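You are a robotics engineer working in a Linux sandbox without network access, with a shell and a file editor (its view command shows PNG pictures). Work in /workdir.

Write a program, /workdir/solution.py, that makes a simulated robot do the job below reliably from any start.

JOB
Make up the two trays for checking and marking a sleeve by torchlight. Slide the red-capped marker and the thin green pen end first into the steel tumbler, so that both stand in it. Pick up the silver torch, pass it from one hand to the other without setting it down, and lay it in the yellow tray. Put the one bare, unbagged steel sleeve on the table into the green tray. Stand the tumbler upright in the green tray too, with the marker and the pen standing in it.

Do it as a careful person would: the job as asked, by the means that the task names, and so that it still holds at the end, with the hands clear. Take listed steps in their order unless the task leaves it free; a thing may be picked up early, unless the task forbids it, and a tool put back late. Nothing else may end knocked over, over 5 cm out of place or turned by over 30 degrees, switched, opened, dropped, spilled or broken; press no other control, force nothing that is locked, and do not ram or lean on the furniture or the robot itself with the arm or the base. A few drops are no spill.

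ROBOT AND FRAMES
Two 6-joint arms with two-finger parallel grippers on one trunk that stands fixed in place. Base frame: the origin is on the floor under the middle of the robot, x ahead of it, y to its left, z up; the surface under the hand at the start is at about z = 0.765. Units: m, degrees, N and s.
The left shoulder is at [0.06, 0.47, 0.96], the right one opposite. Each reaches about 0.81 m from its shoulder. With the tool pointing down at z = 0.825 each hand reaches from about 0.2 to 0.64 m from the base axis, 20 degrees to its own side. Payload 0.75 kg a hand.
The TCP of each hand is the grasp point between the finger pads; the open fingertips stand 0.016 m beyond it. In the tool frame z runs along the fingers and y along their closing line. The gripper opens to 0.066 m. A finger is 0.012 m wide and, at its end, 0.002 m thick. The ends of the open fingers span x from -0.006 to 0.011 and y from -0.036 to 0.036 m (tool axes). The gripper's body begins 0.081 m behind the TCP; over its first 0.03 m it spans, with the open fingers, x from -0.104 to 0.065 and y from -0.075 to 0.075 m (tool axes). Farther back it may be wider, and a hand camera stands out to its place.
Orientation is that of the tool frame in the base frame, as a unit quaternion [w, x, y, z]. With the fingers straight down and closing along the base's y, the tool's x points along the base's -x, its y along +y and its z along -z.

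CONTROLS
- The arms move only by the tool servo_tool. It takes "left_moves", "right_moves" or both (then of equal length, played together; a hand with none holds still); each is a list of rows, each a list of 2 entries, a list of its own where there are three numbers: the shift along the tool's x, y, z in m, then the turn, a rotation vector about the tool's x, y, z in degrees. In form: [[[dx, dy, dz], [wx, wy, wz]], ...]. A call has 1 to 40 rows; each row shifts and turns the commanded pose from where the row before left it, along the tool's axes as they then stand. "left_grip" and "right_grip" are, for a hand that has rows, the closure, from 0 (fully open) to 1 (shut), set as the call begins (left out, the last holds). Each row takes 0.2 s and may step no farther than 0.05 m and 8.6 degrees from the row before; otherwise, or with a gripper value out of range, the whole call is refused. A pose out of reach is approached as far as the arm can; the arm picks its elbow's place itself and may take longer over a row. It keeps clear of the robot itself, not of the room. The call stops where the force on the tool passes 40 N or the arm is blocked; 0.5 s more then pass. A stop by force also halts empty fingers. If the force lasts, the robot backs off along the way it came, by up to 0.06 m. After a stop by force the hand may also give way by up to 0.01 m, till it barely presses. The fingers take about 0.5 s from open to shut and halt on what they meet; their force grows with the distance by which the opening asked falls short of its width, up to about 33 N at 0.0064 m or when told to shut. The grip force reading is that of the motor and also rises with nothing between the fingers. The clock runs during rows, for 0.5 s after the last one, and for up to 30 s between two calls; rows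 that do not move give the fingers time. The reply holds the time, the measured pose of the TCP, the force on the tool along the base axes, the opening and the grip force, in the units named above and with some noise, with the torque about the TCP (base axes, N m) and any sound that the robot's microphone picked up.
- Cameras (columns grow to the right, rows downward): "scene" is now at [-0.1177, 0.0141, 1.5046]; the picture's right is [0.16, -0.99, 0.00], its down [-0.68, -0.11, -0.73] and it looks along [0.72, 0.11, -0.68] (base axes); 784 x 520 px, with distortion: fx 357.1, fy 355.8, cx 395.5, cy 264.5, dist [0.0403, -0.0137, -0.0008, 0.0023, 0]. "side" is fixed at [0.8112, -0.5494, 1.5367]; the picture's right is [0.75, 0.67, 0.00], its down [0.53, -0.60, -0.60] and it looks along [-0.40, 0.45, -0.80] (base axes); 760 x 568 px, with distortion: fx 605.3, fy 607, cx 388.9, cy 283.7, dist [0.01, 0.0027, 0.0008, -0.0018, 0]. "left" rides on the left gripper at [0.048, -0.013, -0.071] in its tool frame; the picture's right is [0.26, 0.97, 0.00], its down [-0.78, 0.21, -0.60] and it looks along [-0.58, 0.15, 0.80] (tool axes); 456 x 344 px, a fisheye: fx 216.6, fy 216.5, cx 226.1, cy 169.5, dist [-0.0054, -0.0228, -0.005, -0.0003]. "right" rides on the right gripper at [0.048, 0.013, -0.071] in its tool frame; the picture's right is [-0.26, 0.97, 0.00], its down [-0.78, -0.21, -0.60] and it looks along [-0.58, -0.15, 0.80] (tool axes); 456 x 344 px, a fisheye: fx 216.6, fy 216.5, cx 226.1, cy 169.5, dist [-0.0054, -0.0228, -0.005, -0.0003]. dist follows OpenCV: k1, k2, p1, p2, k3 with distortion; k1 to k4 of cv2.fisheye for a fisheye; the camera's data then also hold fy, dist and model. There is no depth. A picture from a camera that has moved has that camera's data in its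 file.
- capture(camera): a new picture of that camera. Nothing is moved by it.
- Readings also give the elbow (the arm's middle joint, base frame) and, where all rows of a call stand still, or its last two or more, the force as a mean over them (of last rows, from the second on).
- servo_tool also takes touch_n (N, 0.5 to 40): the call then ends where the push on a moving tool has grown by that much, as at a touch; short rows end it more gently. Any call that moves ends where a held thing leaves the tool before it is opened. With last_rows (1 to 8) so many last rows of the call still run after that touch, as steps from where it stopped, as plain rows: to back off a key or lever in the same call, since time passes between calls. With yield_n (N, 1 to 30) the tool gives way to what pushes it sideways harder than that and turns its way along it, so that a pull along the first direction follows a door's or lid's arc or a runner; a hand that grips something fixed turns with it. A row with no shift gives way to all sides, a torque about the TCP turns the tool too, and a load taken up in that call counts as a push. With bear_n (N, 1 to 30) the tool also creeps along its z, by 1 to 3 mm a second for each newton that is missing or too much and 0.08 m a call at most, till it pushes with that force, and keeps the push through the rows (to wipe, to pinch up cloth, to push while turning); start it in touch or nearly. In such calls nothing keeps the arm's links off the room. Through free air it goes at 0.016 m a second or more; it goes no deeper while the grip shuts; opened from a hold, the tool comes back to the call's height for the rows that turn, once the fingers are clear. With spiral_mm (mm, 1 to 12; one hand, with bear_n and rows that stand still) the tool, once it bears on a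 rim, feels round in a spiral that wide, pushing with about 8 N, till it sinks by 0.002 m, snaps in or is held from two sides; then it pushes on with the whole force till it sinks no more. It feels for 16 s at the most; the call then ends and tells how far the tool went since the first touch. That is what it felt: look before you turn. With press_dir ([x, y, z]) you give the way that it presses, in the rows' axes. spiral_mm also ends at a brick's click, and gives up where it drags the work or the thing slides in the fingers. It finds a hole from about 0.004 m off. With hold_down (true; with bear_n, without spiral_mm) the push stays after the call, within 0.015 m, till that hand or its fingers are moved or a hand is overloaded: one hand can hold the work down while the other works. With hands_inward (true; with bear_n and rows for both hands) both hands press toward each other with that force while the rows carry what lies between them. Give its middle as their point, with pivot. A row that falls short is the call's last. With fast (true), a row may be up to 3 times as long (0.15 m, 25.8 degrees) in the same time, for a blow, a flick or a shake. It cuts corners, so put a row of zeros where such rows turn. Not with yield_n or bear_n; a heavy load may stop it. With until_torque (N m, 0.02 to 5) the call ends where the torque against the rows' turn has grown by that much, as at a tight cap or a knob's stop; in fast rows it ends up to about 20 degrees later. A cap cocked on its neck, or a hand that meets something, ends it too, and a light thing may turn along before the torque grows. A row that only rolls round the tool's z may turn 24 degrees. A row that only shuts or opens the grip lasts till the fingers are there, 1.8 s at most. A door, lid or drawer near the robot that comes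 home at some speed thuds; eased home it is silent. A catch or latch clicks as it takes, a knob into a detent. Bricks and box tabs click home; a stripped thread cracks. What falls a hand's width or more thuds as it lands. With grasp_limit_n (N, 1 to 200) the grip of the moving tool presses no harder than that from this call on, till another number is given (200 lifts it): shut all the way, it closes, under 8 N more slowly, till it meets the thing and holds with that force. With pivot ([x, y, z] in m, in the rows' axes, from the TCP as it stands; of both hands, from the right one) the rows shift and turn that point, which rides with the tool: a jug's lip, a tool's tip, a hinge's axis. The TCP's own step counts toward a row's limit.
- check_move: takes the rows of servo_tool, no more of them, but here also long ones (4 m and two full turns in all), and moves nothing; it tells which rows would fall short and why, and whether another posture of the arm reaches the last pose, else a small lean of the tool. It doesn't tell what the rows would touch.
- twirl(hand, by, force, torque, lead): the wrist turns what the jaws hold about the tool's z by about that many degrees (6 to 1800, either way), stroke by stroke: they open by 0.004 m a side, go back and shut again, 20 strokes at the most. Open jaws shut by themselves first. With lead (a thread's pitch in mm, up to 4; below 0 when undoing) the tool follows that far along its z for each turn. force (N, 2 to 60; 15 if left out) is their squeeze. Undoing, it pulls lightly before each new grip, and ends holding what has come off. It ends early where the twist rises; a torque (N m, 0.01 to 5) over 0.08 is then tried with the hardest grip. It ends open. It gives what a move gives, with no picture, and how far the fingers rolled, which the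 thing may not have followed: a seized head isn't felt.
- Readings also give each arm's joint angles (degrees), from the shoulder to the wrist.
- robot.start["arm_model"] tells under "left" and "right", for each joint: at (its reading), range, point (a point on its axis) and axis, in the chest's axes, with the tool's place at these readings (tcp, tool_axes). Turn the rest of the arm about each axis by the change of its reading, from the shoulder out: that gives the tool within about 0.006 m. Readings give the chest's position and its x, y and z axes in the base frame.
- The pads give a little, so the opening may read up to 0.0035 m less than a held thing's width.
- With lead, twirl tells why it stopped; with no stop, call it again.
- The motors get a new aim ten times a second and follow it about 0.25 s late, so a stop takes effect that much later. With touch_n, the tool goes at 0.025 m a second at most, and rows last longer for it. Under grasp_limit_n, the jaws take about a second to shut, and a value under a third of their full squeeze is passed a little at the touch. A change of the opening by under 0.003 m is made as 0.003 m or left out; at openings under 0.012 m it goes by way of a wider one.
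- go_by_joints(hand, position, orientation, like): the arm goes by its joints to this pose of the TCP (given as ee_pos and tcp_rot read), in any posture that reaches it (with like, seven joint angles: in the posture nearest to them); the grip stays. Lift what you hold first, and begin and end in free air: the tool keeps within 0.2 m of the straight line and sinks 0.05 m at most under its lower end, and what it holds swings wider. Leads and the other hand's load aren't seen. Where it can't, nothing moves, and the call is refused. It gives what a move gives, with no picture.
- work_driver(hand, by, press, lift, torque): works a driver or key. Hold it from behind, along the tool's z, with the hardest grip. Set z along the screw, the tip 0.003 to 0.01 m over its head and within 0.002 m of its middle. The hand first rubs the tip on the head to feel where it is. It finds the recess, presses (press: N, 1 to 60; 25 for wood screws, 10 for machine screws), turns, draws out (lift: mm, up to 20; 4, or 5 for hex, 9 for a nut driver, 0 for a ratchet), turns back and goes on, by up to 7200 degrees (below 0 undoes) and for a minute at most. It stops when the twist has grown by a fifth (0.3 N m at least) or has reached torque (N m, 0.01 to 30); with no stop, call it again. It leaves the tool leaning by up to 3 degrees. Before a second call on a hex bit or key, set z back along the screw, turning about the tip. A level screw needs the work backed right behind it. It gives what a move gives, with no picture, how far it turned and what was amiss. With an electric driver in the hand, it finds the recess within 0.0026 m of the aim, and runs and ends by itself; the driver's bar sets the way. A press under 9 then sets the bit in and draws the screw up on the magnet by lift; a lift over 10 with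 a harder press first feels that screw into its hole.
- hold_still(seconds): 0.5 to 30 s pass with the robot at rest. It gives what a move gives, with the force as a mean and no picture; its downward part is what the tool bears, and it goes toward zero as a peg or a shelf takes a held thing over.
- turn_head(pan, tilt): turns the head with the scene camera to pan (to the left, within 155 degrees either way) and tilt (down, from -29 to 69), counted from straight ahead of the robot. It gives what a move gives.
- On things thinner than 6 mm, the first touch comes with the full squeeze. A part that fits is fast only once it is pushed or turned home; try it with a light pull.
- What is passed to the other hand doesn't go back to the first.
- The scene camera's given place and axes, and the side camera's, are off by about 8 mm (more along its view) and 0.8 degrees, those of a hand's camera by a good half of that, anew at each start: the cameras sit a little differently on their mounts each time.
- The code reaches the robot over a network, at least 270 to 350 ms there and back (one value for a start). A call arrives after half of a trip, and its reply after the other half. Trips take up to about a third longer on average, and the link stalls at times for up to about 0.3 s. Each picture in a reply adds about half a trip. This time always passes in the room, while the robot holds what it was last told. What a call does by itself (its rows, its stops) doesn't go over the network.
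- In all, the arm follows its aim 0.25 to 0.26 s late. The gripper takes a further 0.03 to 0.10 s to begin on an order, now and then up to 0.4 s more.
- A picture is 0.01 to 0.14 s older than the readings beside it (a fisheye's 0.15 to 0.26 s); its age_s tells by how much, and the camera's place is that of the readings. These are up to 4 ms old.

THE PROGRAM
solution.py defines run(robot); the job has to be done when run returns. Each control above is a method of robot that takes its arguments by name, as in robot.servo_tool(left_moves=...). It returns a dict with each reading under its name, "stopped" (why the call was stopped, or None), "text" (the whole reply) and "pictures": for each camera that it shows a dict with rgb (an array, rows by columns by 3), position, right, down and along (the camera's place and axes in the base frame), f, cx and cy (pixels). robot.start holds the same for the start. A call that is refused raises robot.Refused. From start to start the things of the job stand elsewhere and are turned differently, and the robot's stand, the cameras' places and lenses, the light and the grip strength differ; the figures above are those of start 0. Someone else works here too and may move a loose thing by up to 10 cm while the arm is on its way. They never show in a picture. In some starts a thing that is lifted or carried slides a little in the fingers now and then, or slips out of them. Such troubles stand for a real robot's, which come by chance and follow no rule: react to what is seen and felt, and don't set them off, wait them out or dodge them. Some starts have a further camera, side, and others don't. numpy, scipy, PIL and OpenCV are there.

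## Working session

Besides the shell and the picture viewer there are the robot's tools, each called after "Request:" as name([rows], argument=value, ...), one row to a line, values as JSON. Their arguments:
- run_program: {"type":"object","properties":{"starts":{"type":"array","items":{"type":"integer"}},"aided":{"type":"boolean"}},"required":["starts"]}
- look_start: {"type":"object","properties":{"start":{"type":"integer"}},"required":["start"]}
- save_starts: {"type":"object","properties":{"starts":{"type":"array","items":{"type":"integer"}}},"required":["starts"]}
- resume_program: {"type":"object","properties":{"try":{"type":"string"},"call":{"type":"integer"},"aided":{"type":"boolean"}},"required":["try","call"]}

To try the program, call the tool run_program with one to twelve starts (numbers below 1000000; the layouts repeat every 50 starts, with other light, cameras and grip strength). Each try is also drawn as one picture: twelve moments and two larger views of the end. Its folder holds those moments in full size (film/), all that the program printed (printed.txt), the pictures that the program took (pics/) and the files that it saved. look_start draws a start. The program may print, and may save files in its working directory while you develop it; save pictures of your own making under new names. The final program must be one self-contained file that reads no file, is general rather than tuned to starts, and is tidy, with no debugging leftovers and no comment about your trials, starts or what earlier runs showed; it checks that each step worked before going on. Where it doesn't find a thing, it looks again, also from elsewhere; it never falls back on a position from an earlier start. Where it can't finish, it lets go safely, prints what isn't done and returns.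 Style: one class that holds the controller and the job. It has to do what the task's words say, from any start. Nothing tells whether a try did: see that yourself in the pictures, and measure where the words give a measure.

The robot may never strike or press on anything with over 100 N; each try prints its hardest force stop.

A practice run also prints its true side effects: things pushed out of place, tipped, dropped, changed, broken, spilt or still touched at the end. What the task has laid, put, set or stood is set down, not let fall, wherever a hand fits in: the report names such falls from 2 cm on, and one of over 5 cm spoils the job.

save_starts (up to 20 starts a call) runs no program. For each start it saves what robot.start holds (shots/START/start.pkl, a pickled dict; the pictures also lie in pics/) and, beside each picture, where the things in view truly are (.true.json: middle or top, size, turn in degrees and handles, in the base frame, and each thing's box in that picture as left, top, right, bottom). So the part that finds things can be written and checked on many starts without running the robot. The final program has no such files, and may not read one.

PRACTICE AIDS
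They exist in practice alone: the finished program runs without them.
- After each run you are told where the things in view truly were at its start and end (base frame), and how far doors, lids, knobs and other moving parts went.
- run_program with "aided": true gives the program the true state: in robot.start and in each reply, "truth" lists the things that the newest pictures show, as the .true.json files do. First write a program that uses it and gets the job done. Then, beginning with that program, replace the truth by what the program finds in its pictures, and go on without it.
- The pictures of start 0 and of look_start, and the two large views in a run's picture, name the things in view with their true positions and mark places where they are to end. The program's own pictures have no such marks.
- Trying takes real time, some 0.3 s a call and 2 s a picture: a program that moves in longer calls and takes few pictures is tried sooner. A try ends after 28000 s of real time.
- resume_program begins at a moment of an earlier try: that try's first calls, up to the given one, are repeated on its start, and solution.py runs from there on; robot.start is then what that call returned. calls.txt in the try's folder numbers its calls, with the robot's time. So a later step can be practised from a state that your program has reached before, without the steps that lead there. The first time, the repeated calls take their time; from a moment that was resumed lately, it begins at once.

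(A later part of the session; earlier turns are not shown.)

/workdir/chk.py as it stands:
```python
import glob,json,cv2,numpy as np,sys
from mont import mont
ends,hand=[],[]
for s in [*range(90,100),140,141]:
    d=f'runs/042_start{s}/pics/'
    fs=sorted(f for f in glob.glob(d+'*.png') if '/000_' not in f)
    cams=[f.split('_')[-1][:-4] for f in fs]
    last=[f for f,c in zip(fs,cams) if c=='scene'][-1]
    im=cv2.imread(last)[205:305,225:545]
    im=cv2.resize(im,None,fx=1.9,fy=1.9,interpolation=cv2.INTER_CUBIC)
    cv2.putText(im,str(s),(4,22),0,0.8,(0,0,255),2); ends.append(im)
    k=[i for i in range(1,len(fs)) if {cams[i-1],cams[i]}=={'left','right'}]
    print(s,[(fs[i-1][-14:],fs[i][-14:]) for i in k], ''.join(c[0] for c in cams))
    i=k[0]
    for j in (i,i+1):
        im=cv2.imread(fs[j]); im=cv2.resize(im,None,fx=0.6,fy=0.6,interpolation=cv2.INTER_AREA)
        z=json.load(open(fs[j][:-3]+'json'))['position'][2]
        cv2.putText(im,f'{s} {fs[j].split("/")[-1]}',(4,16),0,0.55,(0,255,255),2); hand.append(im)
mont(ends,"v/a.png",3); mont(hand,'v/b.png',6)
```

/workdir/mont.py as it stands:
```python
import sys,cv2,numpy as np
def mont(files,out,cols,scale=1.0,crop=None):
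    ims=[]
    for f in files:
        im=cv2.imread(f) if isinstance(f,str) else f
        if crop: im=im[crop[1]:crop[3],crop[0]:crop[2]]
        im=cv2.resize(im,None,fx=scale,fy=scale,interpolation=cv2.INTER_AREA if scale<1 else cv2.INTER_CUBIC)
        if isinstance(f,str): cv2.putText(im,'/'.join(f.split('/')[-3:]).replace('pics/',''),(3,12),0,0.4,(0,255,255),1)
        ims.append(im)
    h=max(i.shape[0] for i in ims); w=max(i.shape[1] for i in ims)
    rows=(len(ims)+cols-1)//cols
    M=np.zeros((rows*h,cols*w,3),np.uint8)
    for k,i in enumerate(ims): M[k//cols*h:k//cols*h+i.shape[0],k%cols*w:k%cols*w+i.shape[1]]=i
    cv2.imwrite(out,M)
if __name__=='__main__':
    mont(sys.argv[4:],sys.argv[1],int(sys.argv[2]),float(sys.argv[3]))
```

```bash
cd /workdir && sed -i 's/for s in \[.*\]:$/for s in [300, 305, 309, 314, 318, 322, 327, 331, 333, 339, 341, 346]:/; s/runs\/042_/runs\/047_/; s/\[205:305,225:545\]/[185:305,170:610]/; s/fx=1.9,fy=1.9/fx=1.45,fy=1.45/' chk.py && python3 chk.py; for s in 300 318 331 346; do cat runs/047_start$s/printed.txt | cut -c1-100; done
```

```text
300 [('s/093_left.png', '/095_right.png')] ssrrrrrrssrrrrrrsslllllrrrrsslllsllllllssrrrrslllllllss
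305 [('s/116_left.png', '/118_right.png')] ssrrsllllllssrrrrrrslslllllrrrrssllllllsslllllllssll
309 [('s/121_left.png', '/123_right.png')] ssrrrrrrrssrrrrsllllllsslllllrrrrssllllllsslllllslllllllss
314 [('s/099_left.png', '/101_right.png')] ssssrrrrrrssrrrrrrsslllllrrrrssllllllsslllllllss
318 [('s/128_left.png', '/131_right.png'), ('s/159_left.png', '/161_right.png')] ssrrrsrrrsrrrrrrssllllllsllssslllrrrslslllllrrrrssllllllssllsllllllllss
322 [('s/103_left.png', '/106_right.png')] ssrrrrrrrssrrrrrrsrslllllrrrrssllllllsslllllllss
327 [('s/101_left.png', '/103_right.png')] ssrrrrrrssllsrrrrrrsslllllrrrrssllllllsslllllllss
331 [('s/116_left.png', '/119_right.png')] ssrrrsrrrrrrssrrrrrrsslllllrrrrssrrrrrrssrrrrrrrrssr
333 [('s/123_left.png', '/125_right.png')] ssrrrrsllllllssllllllslslllllrrrrssllllllllssllsllsllslllllllss
339 [('s/091_left.png', '/095_right.png')] ssllllllssllllllsslllllrrrrsslllllllsslllllllss
341 [('s/108_left.png', '/110_right.png')] ssrrrrrrsslsrrrrrrslslllllrrrrssrrsllllllsslllllllssll
346 [('s/142_left.png', '/145_right.png')] ssllllllssrrrsrrrrsllllllsslllllrrrrssllllllsslllllllss
Setback: the left hand was stopped in row 9 (left hand): the held thing left the tool; the commanded
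Done: both trays are made up.
Setback: the right hand was stopped in row 9 (right hand): the held thing left the tool; the command
Setback: the right hand was stopped in row 7 (right hand): the held thing left the tool; the command
Setback: the left hand closed to 0.011 m on the tumbler.
Done: both trays are made up.
Setback: the right hand was stopped in row 7 (right hand): the held thing left the tool; the command
Done: both trays are made up.
Setback: the right hand was stopped in row 9 (right hand): the held thing left the tool; the command
Done: both trays are made up.
```

View /workdir/v/a.png

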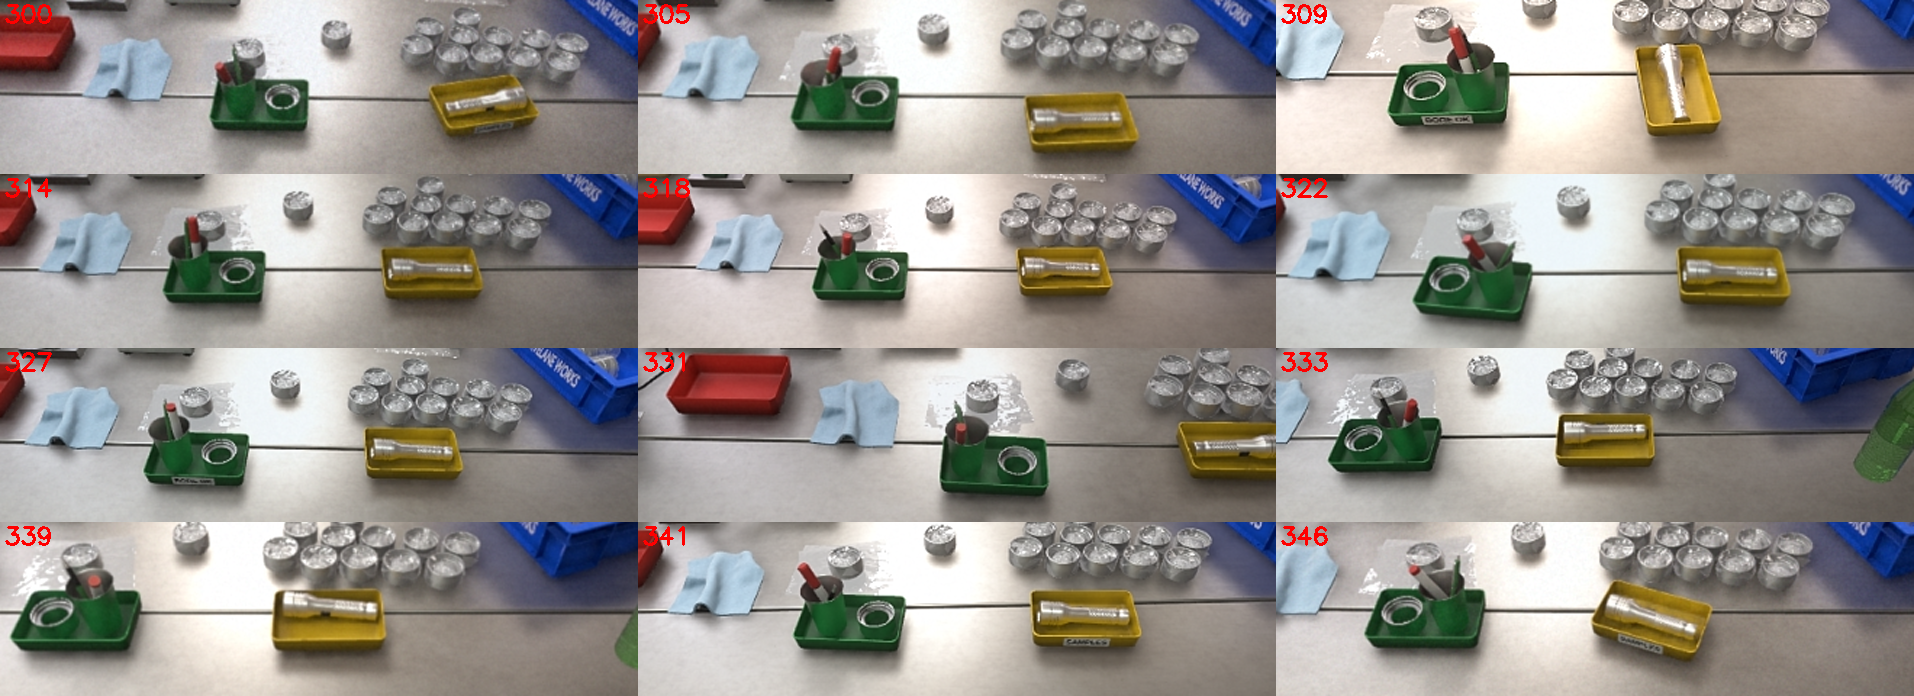

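View /workdir/v/b.png

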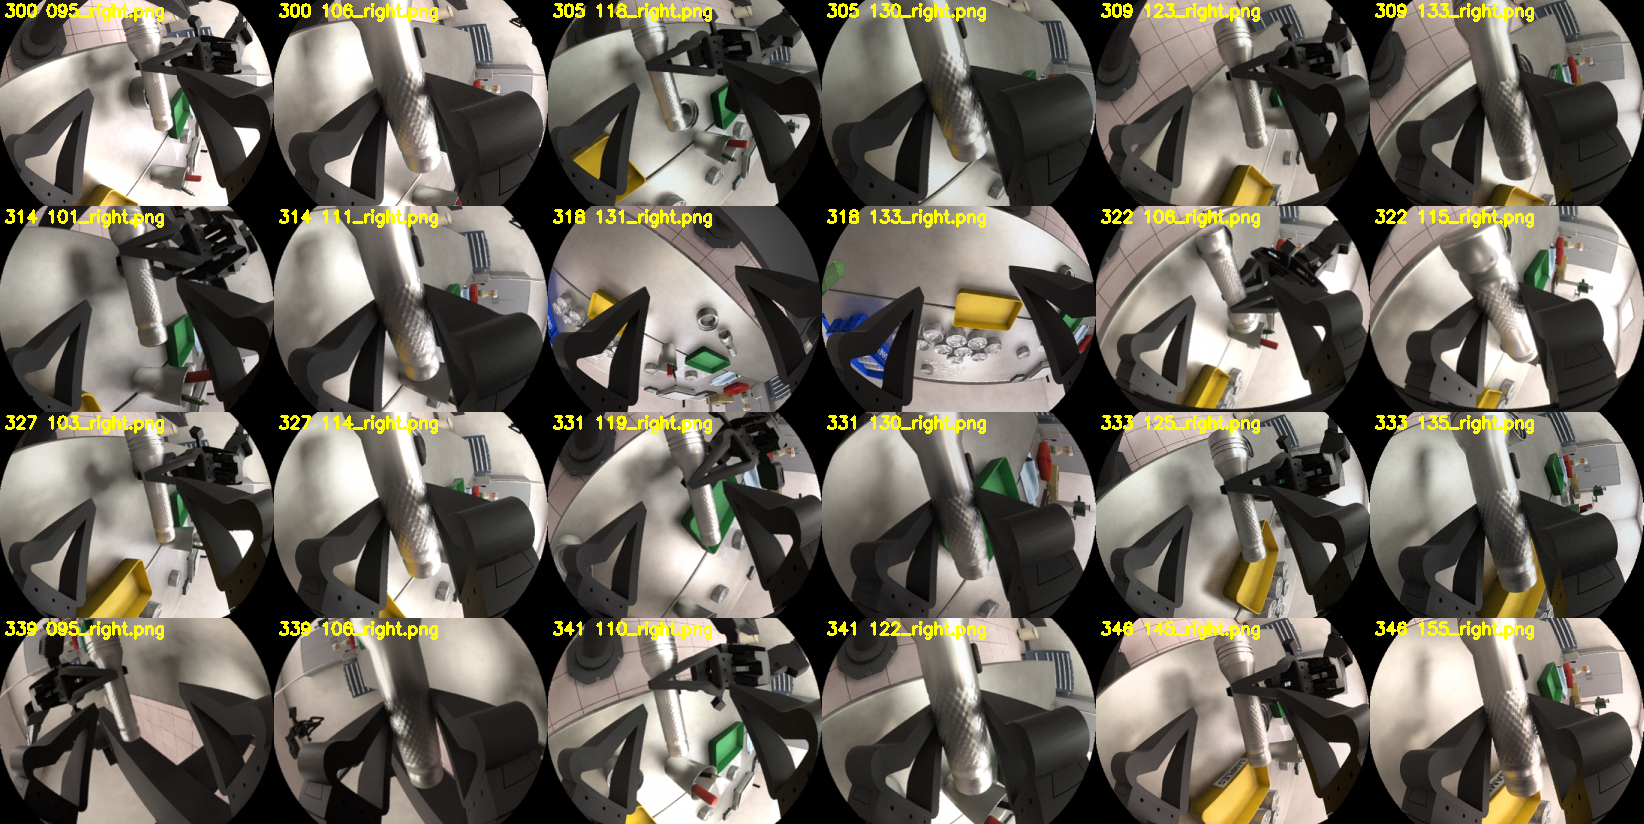

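View /workdir/runs/047_start318/film.png

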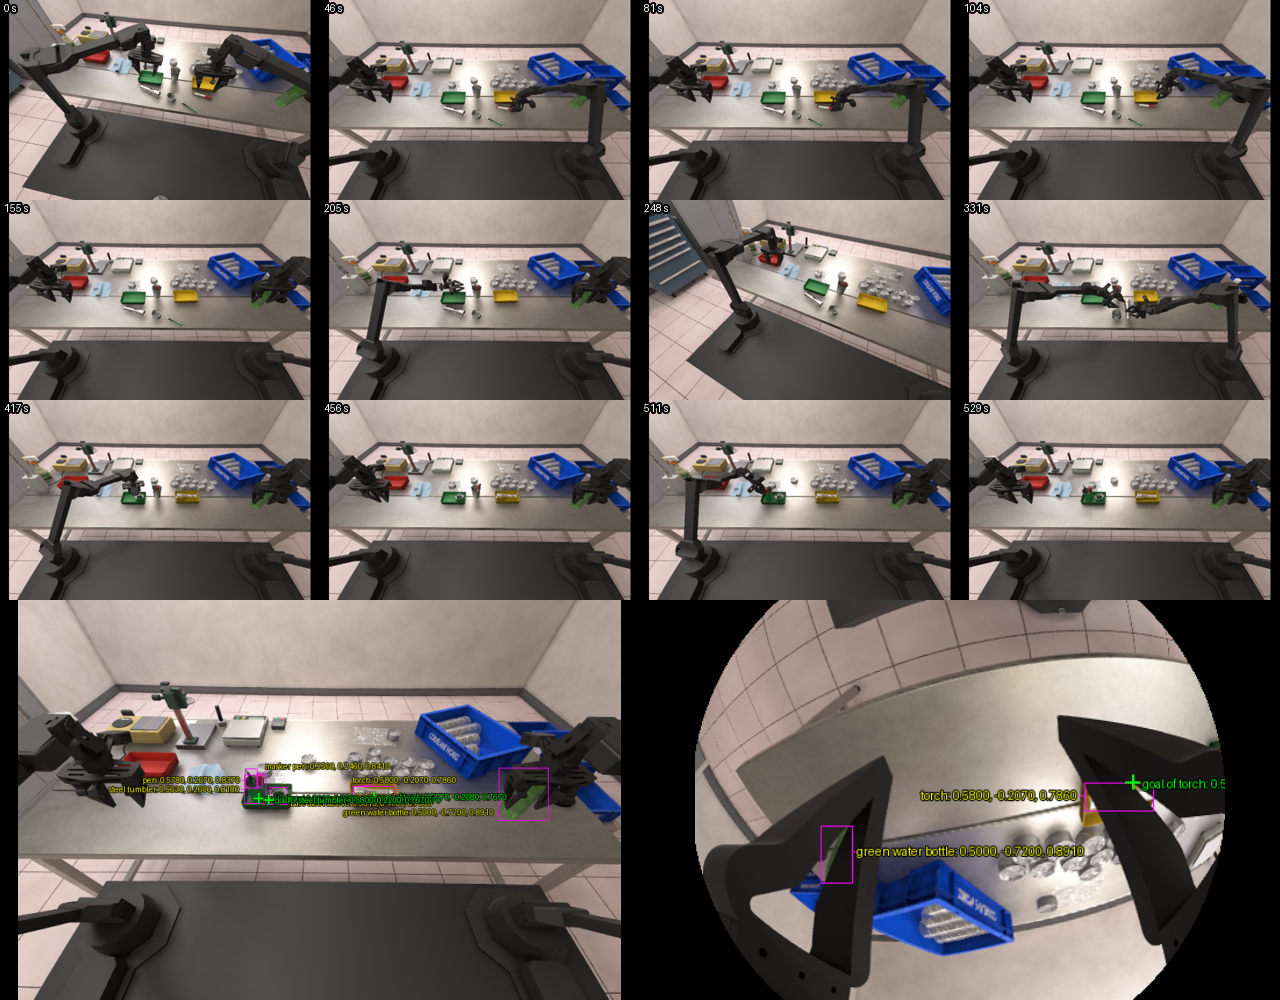

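```bash
cd /workdir && cat > /tmp/m.py <<'E'
import glob,cv2,sys
sys.path.insert(0,'/workdir')
from mont import mont
ims=[]
def add(s,idx):
    fs=sorted(f for f in glob.glob(f'runs/047_start{s}/pics/*.png') if '/000_' not in f)
    for i in idx:
        f=fs[i]; im=cv2.imread(f)
        if 'scene' in f: im=im[160:350,270:522]
        im=cv2.resize(im,(365,275),interpolation=cv2.INTER_AREA if 'scene' not in f else cv2.INTER_CUBIC)
        cv2.putText(im,f'{s} {f.split("/")[-1]}',(4,16),0,0.55,(0,255,255),2); ims.append(im)
k=len('ssrrrrrrssrrrrrrsslllllrrrrsslll'); add(300,[k-1,k])
add(331,[4,5]); add(346,[12,13]); add(318,[4,5,8,9])
k=len('ssrrrsrrrsrrrrrrssllllllsllssslllrrrslslllll'); add(318,[k,k+1])
mont(ims,'v/a.png',4)
E
python3 /tmp/m.py
```

```text
(no output)
```

View /workdir/v/a.png

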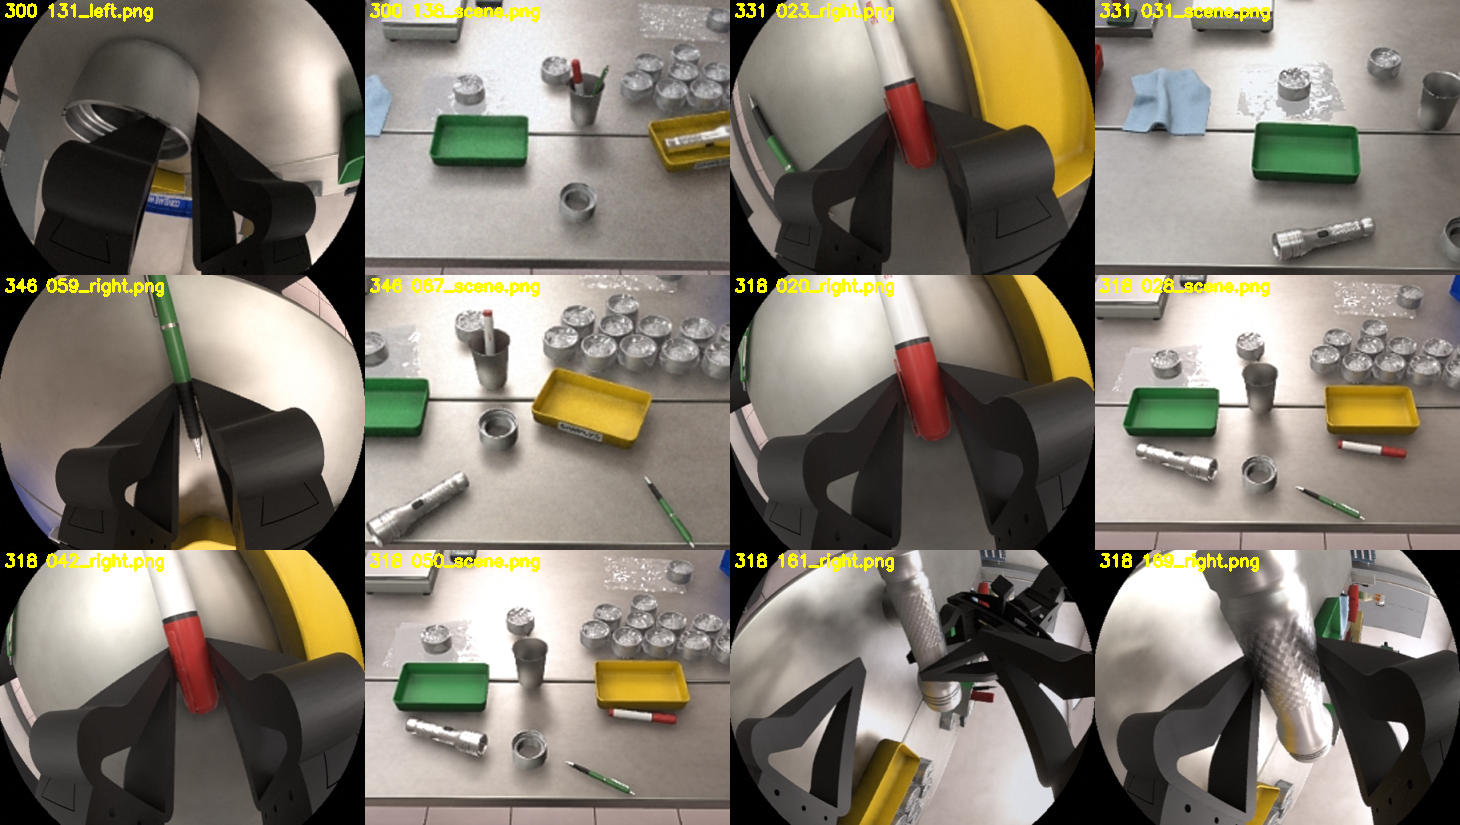

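Request:
run_program(starts=[402,407,411,413,420,424,429,435,437,442,444,447])

```text
start 402: the program ran to its end; ended at 423 s after 182 calls; force stops 0; side effects: none; picture: runs/048_start402/film.png
truly, at the start (base frame, m): marker pen middle [0.495, -0.18, 0.774], turned 114.0 degrees; tumbler top [0.615, 0.119, 0.769], turned 83.0 degrees; pen middle [0.367, -0.057, 0.77], turned 105.0 degrees; torch middle [0.449, 0.232, 0.787], turned 155.0 degrees; yellow sample tray top [0.62, -0.15, 0.767], turned 90.0 degrees; bare steel sleeve middle [0.46, 0.036, 0.782], turned 99.0 degrees; green bore-ok tray top [0.61, 0.27, 0.767], turned 90.0 degrees; steel tumbler middle [0.615, 0.119, 0.814], turned 83.0 degrees; green bore-ok tray middle [0.61, 0.27, 0.782], turned 90.0 degrees
truly, at the end (base frame, m): marker pen middle [0.627, 0.219, 0.839], turned -65.0 degrees; tumbler top [0.614, 0.223, 0.773], turned 123.0 degrees; pen middle [0.613, 0.205, 0.837], turned -145.0 degrees; torch middle [0.637, -0.159, 0.787], turned 92.0 degrees; yellow sample tray top [0.618, -0.157, 0.767], turned 89.0 degrees; bare steel sleeve middle [0.613, 0.311, 0.786], turned 135.0 degrees; green bore-ok tray top [0.61, 0.27, 0.767], turned 90.0 degrees; steel tumbler middle [0.614, 0.223, 0.818], turned 123.0 degrees; lid middle [0.55, -0.67, 1.013], turned 90.0 degrees; green water bottle middle [0.55, -0.67, 0.891], turned 90.0 degrees
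Done: both trays are made up.

start 407: the program ran to its end; ended at 453 s after 185 calls; force stops 0; side effects: none; picture: runs/048_start407/film.png
truly, at the start (base frame, m): marker pen middle [0.457, -0.144, 0.774], turned 79.0 degrees; tumbler top [0.614, -0.056, 0.769], turned 175.0 degrees; pen middle [0.345, -0.157, 0.77], turned -131.0 degrees; torch middle [0.452, 0.195, 0.787], turned -98.0 degrees; yellow sample tray top [0.576, -0.209, 0.767], turned -92.0 degrees; bare steel sleeve middle [0.461, -0.01, 0.782], turned 39.0 degrees; green bore-ok tray top [0.56, 0.22, 0.767], turned 90.0 degrees; steel tumbler middle [0.614, -0.056, 0.814], turned 175.0 degrees; green bore-ok tray middle [0.56, 0.22, 0.782], turned 90.0 degrees; yellow sample tray middle [0.576, -0.209, 0.782], turned -92.0 degrees
truly, at the end (base frame, m): marker pen middle [0.548, 0.256, 0.838], turned -43.0 degrees; tumbler top [0.565, 0.257, 0.773], turned 159.0 degrees; pen middle [0.575, 0.258, 0.835], turned 165.0 degrees; torch middle [0.586, -0.218, 0.787], turned 90.0 degrees; yellow sample tray top [0.575, -0.218, 0.767], turned -93.0 degrees; bare steel sleeve middle [0.566, 0.175, 0.786], turned 60.0 degrees; green bore-ok tray top [0.56, 0.22, 0.767], turned 90.0 degrees; steel tumbler middle [0.565, 0.257, 0.818], turned 159.0 degrees; lid middle [0.5, -0.72, 1.013], turned 90.0 degrees; green water bottle middle [0.5, -0.72, 0.891], turned 90.0 degrees
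Setback: the right hand closed to 0.010 m on the tumbler.
Setback: the right hand was stopped in row 13 (right hand): the held thing left the tool; the commanded pose is now the measured one.
Done: both trays are made up.

start 411: the program ran to its end; ended at 490 s after 202 calls; force stops 0; side effects: none; picture: runs/048_start411/film.png
truly, at the start (base frame, m): marker pen middle [0.401, -0.237, 0.774], turned 95.0 degrees; tumbler top [0.545, 0.038, 0.769], turned -92.0 degrees; pen middle [0.355, -0.105, 0.77], turned 82.0 degrees; torch middle [0.363, 0.225, 0.787], turned -70.0 degrees; yellow sample tray top [0.547, -0.175, 0.767], turned 115.0 degrees; bare steel sleeve middle [0.382, 0.036, 0.782], turned 57.0 degrees; green bore-ok tray top [0.539, 0.238, 0.767], turned 79.0 degrees; steel tumbler middle [0.545, 0.038, 0.814], turned -92.0 degrees; yellow sample tray middle [0.547, -0.175, 0.782], turned 115.0 degrees; green bore-ok tray middle [0.539, 0.238, 0.782], turned 79.0 degrees; bagged steel sleeve middle [0.713, -0.189, 0.783], turned -172.0 degrees
truly, at the end (base frame, m): marker pen middle [0.522, 0.185, 0.838], turned -165.0 degrees; tumbler top [0.531, 0.197, 0.773], turned -146.0 degrees; pen middle [0.516, 0.2, 0.836], turned -157.0 degrees; torch middle [0.556, -0.181, 0.787], turned 118.0 degrees; yellow sample tray top [0.549, -0.179, 0.767], turned 115.0 degrees; bare steel sleeve middle [0.55, 0.28, 0.786], turned 85.0 degrees; green bore-ok tray top [0.539, 0.238, 0.767], turned 79.0 degrees; steel tumbler middle [0.531, 0.197, 0.818], turned -146.0 degrees; green water bottle middle [0.5, -0.72, 0.891], turned 90.0 degrees; green bore-ok tray middle [0.539, 0.238, 0.782], turned 79.0 degrees
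Setback: the left hand was stopped in row 13 (left hand): the held thing left the tool; the commanded pose is now the measured one.
Setback: the tumbler is not seen in the fingers.
Setback: the tumbler is not seen in the fingers.
Done: both trays are made up.

start 413: the program ran to its end; ended at 439 s after 180 calls; force stops 0; side effects: none; picture: runs/048_start413/film.png
truly, at the start (base frame, m): marker pen middle [0.381, -0.06, 0.774], turned 112.0 degrees; tumbler top [0.548, 0.091, 0.769], turned -90.0 degrees; pen middle [0.34, -0.207, 0.77], turned -116.0 degrees; torch middle [0.362, 0.28, 0.787], turned -36.0 degrees; yellow sample tray top [0.539, -0.131, 0.767], turned -71.0 degrees; bare steel sleeve middle [0.431, 0.08, 0.782], turned -102.0 degrees; green bore-ok tray top [0.56, 0.27, 0.767], turned 90.0 degrees; steel tumbler middle [0.548, 0.091, 0.814], turned -90.0 degrees; yellow sample tray middle [0.539, -0.131, 0.782], turned -71.0 degrees; green bore-ok tray middle [0.56, 0.27, 0.782], turned 90.0 degrees; bagged steel sleeve middle [0.714, -0.139, 0.783], turned -172.0 degrees; bagged steel sleeve middle [0.74, -0.065, 0.783], turned -70.0 degrees; bagged steel sleeve middle [0.713, -0.215, 0.783], turned 112.0 degrees
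truly, at the end (base frame, m): marker pen middle [0.571, 0.228, 0.839], turned -134.0 degrees; tumbler top [0.558, 0.226, 0.773], turned -104.0 degrees; pen middle [0.559, 0.238, 0.836], turned -124.0 degrees; torch middle [0.549, -0.137, 0.787], turned 112.0 degrees; yellow sample tray top [0.541, -0.137, 0.767], turned -71.0 degrees; bare steel sleeve middle [0.564, 0.312, 0.786], turned -71.0 degrees; green bore-ok tray top [0.56, 0.27, 0.767], turned 90.0 degrees; steel tumbler middle [0.558, 0.226, 0.818], turned -104.0 degrees; lid middle [0.5, -0.67, 1.013], turned 90.0 degrees; green water bottle middle [0.5, -0.67, 0.891], turned 90.0 degrees
Done: both trays are made up.

start 420: the program ran to its end; ended at 462 s after 195 calls; force stops 0; side effects: none; picture: runs/048_start420/film.png
truly, at the start (base frame, m): marker pen middle [0.396, -0.182, 0.774], turned 89.0 degrees; tumbler top [0.602, -0.015, 0.769], turned -155.0 degrees; pen middle [0.461, -0.207, 0.77], turned -112.0 degrees; torch middle [0.385, 0.225, 0.787], turned -56.0 degrees; yellow sample tray top [0.57, -0.2, 0.767], turned 90.0 degrees; bare steel sleeve middle [0.426, -0.002, 0.782], turned -173.0 degrees; green bore-ok tray top [0.56, 0.22, 0.767], turned 90.0 degrees; steel tumbler middle [0.602, -0.015, 0.814], turned -155.0 degrees; yellow sample tray middle [0.57, -0.2, 0.782], turned 90.0 degrees; bagged steel sleeve middle [0.713, -0.189, 0.783], turned -172.0 degrees; bagged steel sleeve middle [0.713, -0.265, 0.783], turned 112.0 degrees; green bore-ok tray middle [0.56, 0.22, 0.782], turned 90.0 degrees; bagged steel sleeve middle [0.703, -0.345, 0.783], turned 34.0 degrees
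truly, at the end (base frame, m): marker pen middle [0.554, 0.263, 0.837], turned -172.0 degrees; tumbler top [0.565, 0.26, 0.773], turned -41.0 degrees; pen middle [0.574, 0.247, 0.836], turned -17.0 degrees; torch middle [0.572, -0.208, 0.787], turned 94.0 degrees; yellow sample tray top [0.57, -0.204, 0.767], turned 90.0 degrees; bare steel sleeve middle [0.57, 0.179, 0.786], turned -137.0 degrees; green bore-ok tray top [0.56, 0.22, 0.767], turned 90.0 degrees; steel tumbler middle [0.565, 0.26, 0.818], turned -41.0 degrees; lid middle [0.5, -0.72, 1.013], turned 90.0 degrees; green water bottle middle [0.5, -0.72, 0.891], turned 90.0 degrees
Setback: the right hand closed to 0.011 m on the tumbler.
Done: both trays are made up.

start 424: the program ran to its end; ended at 362 s after 150 calls; force stops 0; side effects: none; picture: runs/048_start424/film.png
truly, at the start (base frame, m): marker pen middle [0.507, -0.216, 0.774], turned 71.0 degrees; tumbler top [0.603, 0.03, 0.769], turned 98.0 degrees; pen middle [0.359, -0.24, 0.77], turned -88.0 degrees; torch middle [0.406, 0.191, 0.787], turned 115.0 degrees; yellow sample tray top [0.62, -0.2, 0.767], turned 90.0 degrees; bare steel sleeve middle [0.439, -0.022, 0.782], turned -68.0 degrees; green bore-ok tray top [0.599, 0.193, 0.767], turned -102.0 degrees; steel tumbler middle [0.603, 0.03, 0.814], turned 98.0 degrees; green bore-ok tray middle [0.599, 0.193, 0.782], turned -102.0 degrees
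truly, at the end (base frame, m): marker pen middle [0.615, 0.217, 0.841], turned 131.0 degrees; tumbler top [0.612, 0.235, 0.773], turned 150.0 degrees; pen middle [0.624, 0.231, 0.836], turned 127.0 degrees; torch middle [0.638, -0.207, 0.787], turned 93.0 degrees; yellow sample tray top [0.617, -0.204, 0.767], turned 89.0 degrees; bare steel sleeve middle [0.593, 0.153, 0.786], turned -41.0 degrees; green bore-ok tray top [0.599, 0.193, 0.767], turned -102.0 degrees; steel tumbler middle [0.612, 0.235, 0.818], turned 150.0 degrees; lid middle [0.55, -0.72, 1.013], turned 90.0 degrees; green water bottle middle [0.55, -0.72, 0.891], turned 90.0 degrees
Done: both trays are made up.

start 429: the program ran to its end; ended at 907 s after 345 calls; force stops 0; side effects: tumbler tipped; tumbler was dropped, not set down; steel tumbler was let fall 9 cm into its place; picture: runs/048_start429/film.png
truly, at the start (base frame, m): marker pen middle [0.342, -0.144, 0.774], turned -102.0 degrees; tumbler top [0.543, -0.051, 0.769], turned -126.0 degrees; pen middle [0.398, -0.321, 0.77], turned 11.0 degrees; torch middle [0.363, 0.155, 0.787], turned 54.0 degrees; yellow sample tray top [0.562, -0.259, 0.767], turned 99.0 degrees; bare steel sleeve middle [0.421, -0.047, 0.782], turned 163.0 degrees; green bore-ok tray top [0.541, 0.137, 0.767], turned -84.0 degrees; steel tumbler middle [0.543, -0.051, 0.814], turned -126.0 degrees; green bore-ok tray middle [0.541, 0.137, 0.782], turned -84.0 degrees; yellow sample tray middle [0.562, -0.259, 0.782], turned 99.0 degrees
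truly, at the end (base frame, m): marker pen middle [0.567, 0.214, 0.8], turned -137.0 degrees; tumbler top [0.492, 0.163, 0.796], turned 137.0 degrees; pen middle [0.58, 0.206, 0.802], turned 43.0 degrees; torch middle [0.571, -0.271, 0.787], turned 104.0 degrees; yellow sample tray top [0.57, -0.268, 0.767], turned 99.0 degrees; bare steel sleeve middle [0.551, 0.094, 0.786], turned -134.0 degrees; green bore-ok tray top [0.541, 0.137, 0.767], turned -84.0 degrees; steel tumbler middle [0.534, 0.178, 0.801], turned 137.0 degrees; lid middle [0.5, -0.77, 1.013], turned 90.0 degrees; green water bottle middle [0.5, -0.77, 0.891], turned 90.0 degrees
Setback: the left hand was stopped in row 16 (left hand): the held thing left the tool; the commanded pose is now the measured one.
Setback: the tumbler is not where it was.
Setback: the tumbler is not where it was.
Setback: the tumbler is not where it was.
Not done: the marker is not seen in the tumbler.
Not done: the pen is not seen in the tumbler.
Not done: the tumbler is not seen in the green tray.

start 435: the program ran to its end; ended at 373 s after 154 calls; force stops 0; side effects: none; picture: runs/048_start435/film.png
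truly, at the start (base frame, m): marker pen middle [0.414, -0.266, 0.774], turned -82.0 degrees; tumbler top [0.525, -0.068, 0.769], turned 10.0 degrees; pen middle [0.348, -0.236, 0.77], turned 71.0 degrees; torch middle [0.414, 0.119, 0.787], turned 111.0 degrees; yellow sample tray top [0.519, -0.27, 0.767], turned 81.0 degrees; bare steel sleeve middle [0.333, -0.034, 0.782], turned -60.0 degrees; green bore-ok tray top [0.56, 0.17, 0.767], turned 90.0 degrees; steel tumbler middle [0.525, -0.068, 0.814], turned 10.0 degrees; green bore-ok tray middle [0.56, 0.17, 0.782], turned 90.0 degrees; yellow sample tray middle [0.519, -0.27, 0.782], turned 81.0 degrees; bagged steel sleeve middle [0.715, 0.21, 0.785], turned 130.0 degrees
truly, at the end (base frame, m): marker pen middle [0.58, 0.135, 0.84], turned -125.0 degrees; tumbler top [0.565, 0.127, 0.773], turned 79.0 degrees; pen middle [0.56, 0.116, 0.836], turned -89.0 degrees; torch middle [0.524, -0.277, 0.787], turned 85.0 degrees; yellow sample tray top [0.519, -0.275, 0.767], turned 82.0 degrees; bare steel sleeve middle [0.562, 0.21, 0.786], turned -18.0 degrees; green bore-ok tray top [0.56, 0.17, 0.767], turned 90.0 degrees; steel tumbler middle [0.565, 0.127, 0.818], turned 79.0 degrees; lid middle [0.5, -0.77, 1.013], turned 90.0 degrees; green water bottle middle [0.5, -0.77, 0.891], turned 90.0 degrees; yellow sample tray middle [0.519, -0.275, 0.782], turned 82.0 degrees
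Done: both trays are made up.

start 437: the program ran to its end; ended at 387 s after 155 calls; force stops 0; side effects: none; picture: runs/048_start437/film.png
truly, at the start (base frame, m): marker pen middle [0.414, -0.243, 0.774], turned 102.0 degrees; tumbler top [0.57, -0.006, 0.769], turned -48.0 degrees; pen middle [0.337, -0.041, 0.77], turned -94.0 degrees; torch middle [0.371, 0.253, 0.787], turned -90.0 degrees; yellow sample tray top [0.526, -0.185, 0.767], turned 95.0 degrees; bare steel sleeve middle [0.41, 0.02, 0.782], turned -85.0 degrees; green bore-ok tray top [0.554, 0.173, 0.767], turned -96.0 degrees; steel tumbler middle [0.57, -0.006, 0.814], turned -48.0 degrees; yellow sample tray middle [0.526, -0.185, 0.782], turned 95.0 degrees; green bore-ok tray middle [0.554, 0.173, 0.782], turned -96.0 degrees; bagged steel sleeve middle [0.713, -0.189, 0.783], turned -172.0 degrees; bagged steel sleeve middle [0.713, -0.265, 0.783], turned 112.0 degrees
truly, at the end (base frame, m): marker pen middle [0.551, 0.111, 0.84], turned -86.0 degrees; tumbler top [0.551, 0.127, 0.773], turned -66.0 degrees; pen middle [0.544, 0.137, 0.836], turned 151.0 degrees; torch middle [0.531, -0.195, 0.786], turned 93.0 degrees; yellow sample tray top [0.526, -0.19, 0.767], turned 95.0 degrees; bare steel sleeve middle [0.56, 0.215, 0.786], turned -73.0 degrees; green bore-ok tray top [0.554, 0.173, 0.767], turned -96.0 degrees; steel tumbler middle [0.551, 0.127, 0.818], turned -66.0 degrees; green water bottle middle [0.5, -0.72, 0.891], turned 90.0 degrees
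Done: both trays are made up.

start 442: the program ran to its end; ended at 407 s after 158 calls; force stops 0; side effects: none; picture: runs/048_start442/film.png
truly, at the start (base frame, m): marker pen middle [0.484, -0.212, 0.774], turned 87.0 degrees; tumbler top [0.518, -0.08, 0.769], turned 87.0 degrees; pen middle [0.331, -0.2, 0.77], turned -65.0 degrees; torch middle [0.377, 0.149, 0.787], turned -76.0 degrees; yellow sample tray top [0.57, -0.25, 0.767], turned 90.0 degrees; bare steel sleeve middle [0.365, -0.079, 0.782], turned 178.0 degrees; green bore-ok tray top [0.521, 0.074, 0.767], turned -85.0 degrees; steel tumbler middle [0.518, -0.08, 0.814], turned 87.0 degrees; yellow sample tray middle [0.57, -0.25, 0.782], turned 90.0 degrees; bagged steel sleeve middle [0.713, -0.315, 0.783], turned 112.0 degrees; bagged steel sleeve middle [0.703, -0.395, 0.783], turned 34.0 degrees; bagged steel sleeve middle [0.713, -0.239, 0.783], turned -172.0 degrees; bagged steel sleeve middle [0.69, -0.475, 0.783], turned 53.0 degrees; green bore-ok tray middle [0.521, 0.074, 0.782], turned -85.0 degrees; bagged steel sleeve middle [0.775, -0.355, 0.783], turned -129.0 degrees; bagged steel sleeve middle [0.74, -0.165, 0.783], turned -70.0 degrees
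truly, at the end (base frame, m): marker pen middle [0.525, 0.097, 0.84], turned 67.0 degrees; tumbler top [0.518, 0.117, 0.773], turned 146.0 degrees; pen middle [0.507, 0.106, 0.837], turned 94.0 degrees; torch middle [0.58, -0.257, 0.787], turned 93.0 degrees; yellow sample tray top [0.572, -0.255, 0.767], turned 90.0 degrees; bare steel sleeve middle [0.528, 0.03, 0.786], turned -133.0 degrees; green bore-ok tray top [0.521, 0.074, 0.767], turned -85.0 degrees; steel tumbler middle [0.518, 0.117, 0.818], turned 146.0 degrees; lid middle [0.5, -0.77, 1.013], turned 90.0 degrees; green water bottle middle [0.5, -0.77, 0.891], turned 90.0 degrees
Done: both trays are made up.

start 444: the program ran to its end; ended at 389 s after 158 calls; force stops 0; side effects: none; picture: runs/048_start444/film.png
truly, at the start (base frame, m): marker pen middle [0.444, -0.121, 0.774], turned 60.0 degrees; tumbler top [0.579, 0.041, 0.769], turned 164.0 degrees; pen middle [0.412, -0.266, 0.77], turned 158.0 degrees; torch middle [0.394, 0.166, 0.787], turned -47.0 degrees; yellow sample tray top [0.57, -0.2, 0.767], turned 90.0 degrees; bare steel sleeve middle [0.345, 0.001, 0.782], turned -71.0 degrees; green bore-ok tray top [0.551, 0.202, 0.767], turned 92.0 degrees; steel tumbler middle [0.579, 0.041, 0.814], turned 164.0 degrees; green bore-ok tray middle [0.551, 0.202, 0.782], turned 92.0 degrees; bagged steel sleeve middle [0.715, 0.26, 0.785], turned 130.0 degrees; milky bag middle [0.716, 0.278, 0.767]; milky bag middle [0.719, 0.268, 0.766]; yellow sample tray middle [0.57, -0.2, 0.782], turned 90.0 degrees; bagged steel sleeve middle [0.79, 0.066, 0.783], turned 47.0 degrees
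truly, at the end (base frame, m): marker pen middle [0.545, 0.257, 0.839], turned -29.0 degrees; tumbler top [0.553, 0.245, 0.773], turned -125.0 degrees; pen middle [0.564, 0.253, 0.836], turned -103.0 degrees; torch middle [0.581, -0.211, 0.785], turned 89.0 degrees; yellow sample tray top [0.57, -0.208, 0.767], turned 90.0 degrees; bare steel sleeve middle [0.554, 0.158, 0.786], turned -79.0 degrees; green bore-ok tray top [0.551, 0.202, 0.767], turned 92.0 degrees; steel tumbler middle [0.553, 0.245, 0.818], turned -125.0 degrees; green water bottle middle [0.5, -0.72, 0.891], turned 90.0 degrees
Done: both trays are made up.

start 447: the program ran to its end; ended at 469 s after 181 calls; force stops 0; side effects: none; picture: runs/048_start447/film.png
truly, at the start (base frame, m): marker pen middle [0.46, -0.174, 0.774], turned -96.0 degrees; tumbler top [0.543, -0.022, 0.769], turned 100.0 degrees; pen middle [0.416, -0.249, 0.77], turned -91.0 degrees; torch middle [0.361, 0.109, 0.787], turned 65.0 degrees; yellow sample tray top [0.57, -0.25, 0.767], turned 90.0 degrees; bare steel sleeve middle [0.359, -0.093, 0.782], turned -81.0 degrees; green bore-ok tray top [0.521, 0.137, 0.767], turned -89.0 degrees; steel tumbler middle [0.543, -0.022, 0.814], turned 100.0 degrees; yellow sample tray middle [0.57, -0.25, 0.782], turned 90.0 degrees; green bore-ok tray middle [0.521, 0.137, 0.782], turned -89.0 degrees; bagged steel sleeve middle [0.714, -0.239, 0.783], turned -172.0 degrees; bagged steel sleeve middle [0.713, -0.315, 0.783], turned 112.0 degrees; bagged steel sleeve middle [0.74, -0.165, 0.783], turned -70.0 degrees; bagged steel sleeve middle [0.703, -0.395, 0.783], turned 34.0 degrees
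truly, at the end (base frame, m): marker pen middle [0.532, 0.19, 0.84], turned 65.0 degrees; tumbler top [0.525, 0.176, 0.773], turned 162.0 degrees; pen middle [0.534, 0.169, 0.836], turned 174.0 degrees; torch middle [0.579, -0.26, 0.787], turned 92.0 degrees; yellow sample tray top [0.567, -0.257, 0.767], turned 89.0 degrees; bare steel sleeve middle [0.526, 0.094, 0.786], turned 3.0 degrees; green bore-ok tray top [0.521, 0.137, 0.767], turned -89.0 degrees; steel tumbler middle [0.525, 0.176, 0.818], turned 162.0 degrees; lid middle [0.5, -0.77, 1.013], turned 90.0 degrees; green water bottle middle [0.5, -0.77, 0.891], turned 90.0 degrees
Setback: the left hand does not see the tumbler and the green tray as it expects.
Setback: the left hand does not see the tumbler and the green tray as it expects.
Done: both trays are made up.
```

```bash
cd /workdir && ls runs/048_start429/pics/*.png | sed 's/.*\///; s/.png//' | tr '\n' ' '; echo; ls runs/048_start411/pics/*.png | sed 's/.*\///; s/.png//' | tr '\n' ' '; echo; ls runs/048_start407/pics/*.png | sed 's/.*\///; s/.png//' | tr '\n' ' '; echo;  ls runs/048_start447/pics/*.png | sed 's/.*\///; s/.png//' | tr '\n' ' '; sed -n 120,160p runs/048_start429/calls.txt | tr '\n' ';'
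```

```text
000_left 000_right 000_scene 000_side 005_scene 006_scene 009_right 011_right 014_right 025_right 028_right 031_right 033_right 045_scene 046_scene 048_right 051_right 060_right 062_right 065_right 067_right 078_scene 080_right 083_scene 085_left 088_left 093_left 095_left 098_left 100_right 111_right 113_right 116_right 126_scene 127_scene 129_left 131_left 136_left 139_left 141_left 144_left 153_scene 154_scene 156_left 158_left 161_left 167_left 170_left 177_scene 179_left 181_left 183_scene 185_scene 187_right 189_right 195_scene 197_right 199_right 204_scene 205_scene 207_scene 209_scene 211_left 213_left 219_scene 220_scene 222_scene 224_scene 226_left 228_left 231_right 234_right 236_right 239_scene 240_scene 242_scene 244_scene 246_left 248_left 251_right 253_right 256_right 259_scene 261_right 263_right 265_right 267_right 269_scene 271_scene 273_scene 275_left 277_left 280_right 282_right 284_right 287_scene 289_right 291_right 293_scene 295_scene 297_scene 299_left 301_left 304_right 306_right 308_right 311_scene 313_right 315_right 317_scene 319_scene 321_scene 323_left 325_left 328_right 330_right 332_right 335_scene 337_right 339_right 341_scene 343_scene 345_scene 347_left 349_left 352_right 354_right 356_right 359_scene 361_right 363_right 365_scene 367_scene 369_scene 371_left 373_left 376_right 378_right 380_right 
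000_left 000_right 000_scene 000_side 005_scene 006_scene 009_right 011_right 023_right 025_right 028_right 031_right 042_scene 043_scene 046_left 048_left 057_left 059_left 067_scene 070_left 072_left 080_left 083_left 086_left 088_left 097_scene 098_scene 100_left 102_left 109_left 111_left 116_left 118_right 130_right 132_right 134_right 145_scene 146_scene 148_left 150_left 156_left 158_left 160_left 162_left 171_scene 172_scene 174_left 176_left 183_left 185_left 187_left 189_left 192_scene 194_left 196_left 198_scene 207_scene 209_left 211_left 217_left 220_left 222_left 224_left 227_left 233_scene 234_scene 236_left 
000_left 000_right 000_scene 000_side 005_scene 006_scene 009_right 011_right 020_right 023_right 026_right 028_right 040_scene 041_scene 044_right 046_right 058_right 060_right 063_right 065_right 076_scene 077_scene 079_left 082_left 090_left 092_left 096_left 099_right 112_right 114_right 117_right 127_scene 128_scene 130_left 132_left 137_left 140_left 142_left 145_left 154_scene 155_scene 157_right 159_right 170_scene 172_right 174_right 182_right 184_right 191_scene 193_left 195_left 202_left 204_left 206_left 208_left 213_left 218_scene 219_scene 
000_left 000_right 000_scene 000_side 005_scene 006_scene 009_right 011_right 020_right 023_right 027_right 030_right 041_scene 042_scene 045_right 047_right 058_right 061_right 064_right 066_right 077_scene 078_scene 080_left 083_left 087_left 090_left 092_left 095_right 105_right 108_right 110_right 121_scene 122_scene 124_left 126_left 131_left 134_left 137_left 139_left 148_scene 149_scene 151_left 153_left 160_left 163_left 166_left 168_left 170_scene 172_left 174_left 177_scene 187_scene 189_left 191_left 197_left 200_left 202_left 204_left 208_left 214_scene 215_scene 120 290.7 s servo_tool;121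 293.7 s servo_tool;122 298.8 s servo_tool;123 300.0 s servo_tool;124 300.3 s capture;125 301.9 s capture;126 309.4 s servo_tool;127 309.7 s capture;128 311.9 s servo_tool;129 312.3 s capture;130 322.1 s servo_tool;131 322.4 s capture;132 324.2 s servo_tool;133 325.9 s servo_tool;134 327.6 s servo_tool;135 329.8 s servo_tool;136 331.1 s servo_tool;137 331.4 s capture;138 335.4 s servo_tool;139 336.8 s servo_tool;140 337.2 s capture;141 343.8 s servo_tool;142 345.0 s servo_tool;143 347.6 s servo_tool;144 353.5 s servo_tool;145 355.6 s servo_tool;146 355.9 s capture;147 363.2 s servo_tool;148 363.5 s capture;149 367.0 s servo_tool;150 367.3 s capture;151 373.1 s servo_tool;152 373.4 s capture;153 380.7 s turn_head;154 381.1 s capture;155 392.4 s servo_tool;156 392.8 s capture;157 396.8 s servo_tool;158 397.1 s capture;159 399.6 s servo_tool;160 401.8 s servo_tool;
```

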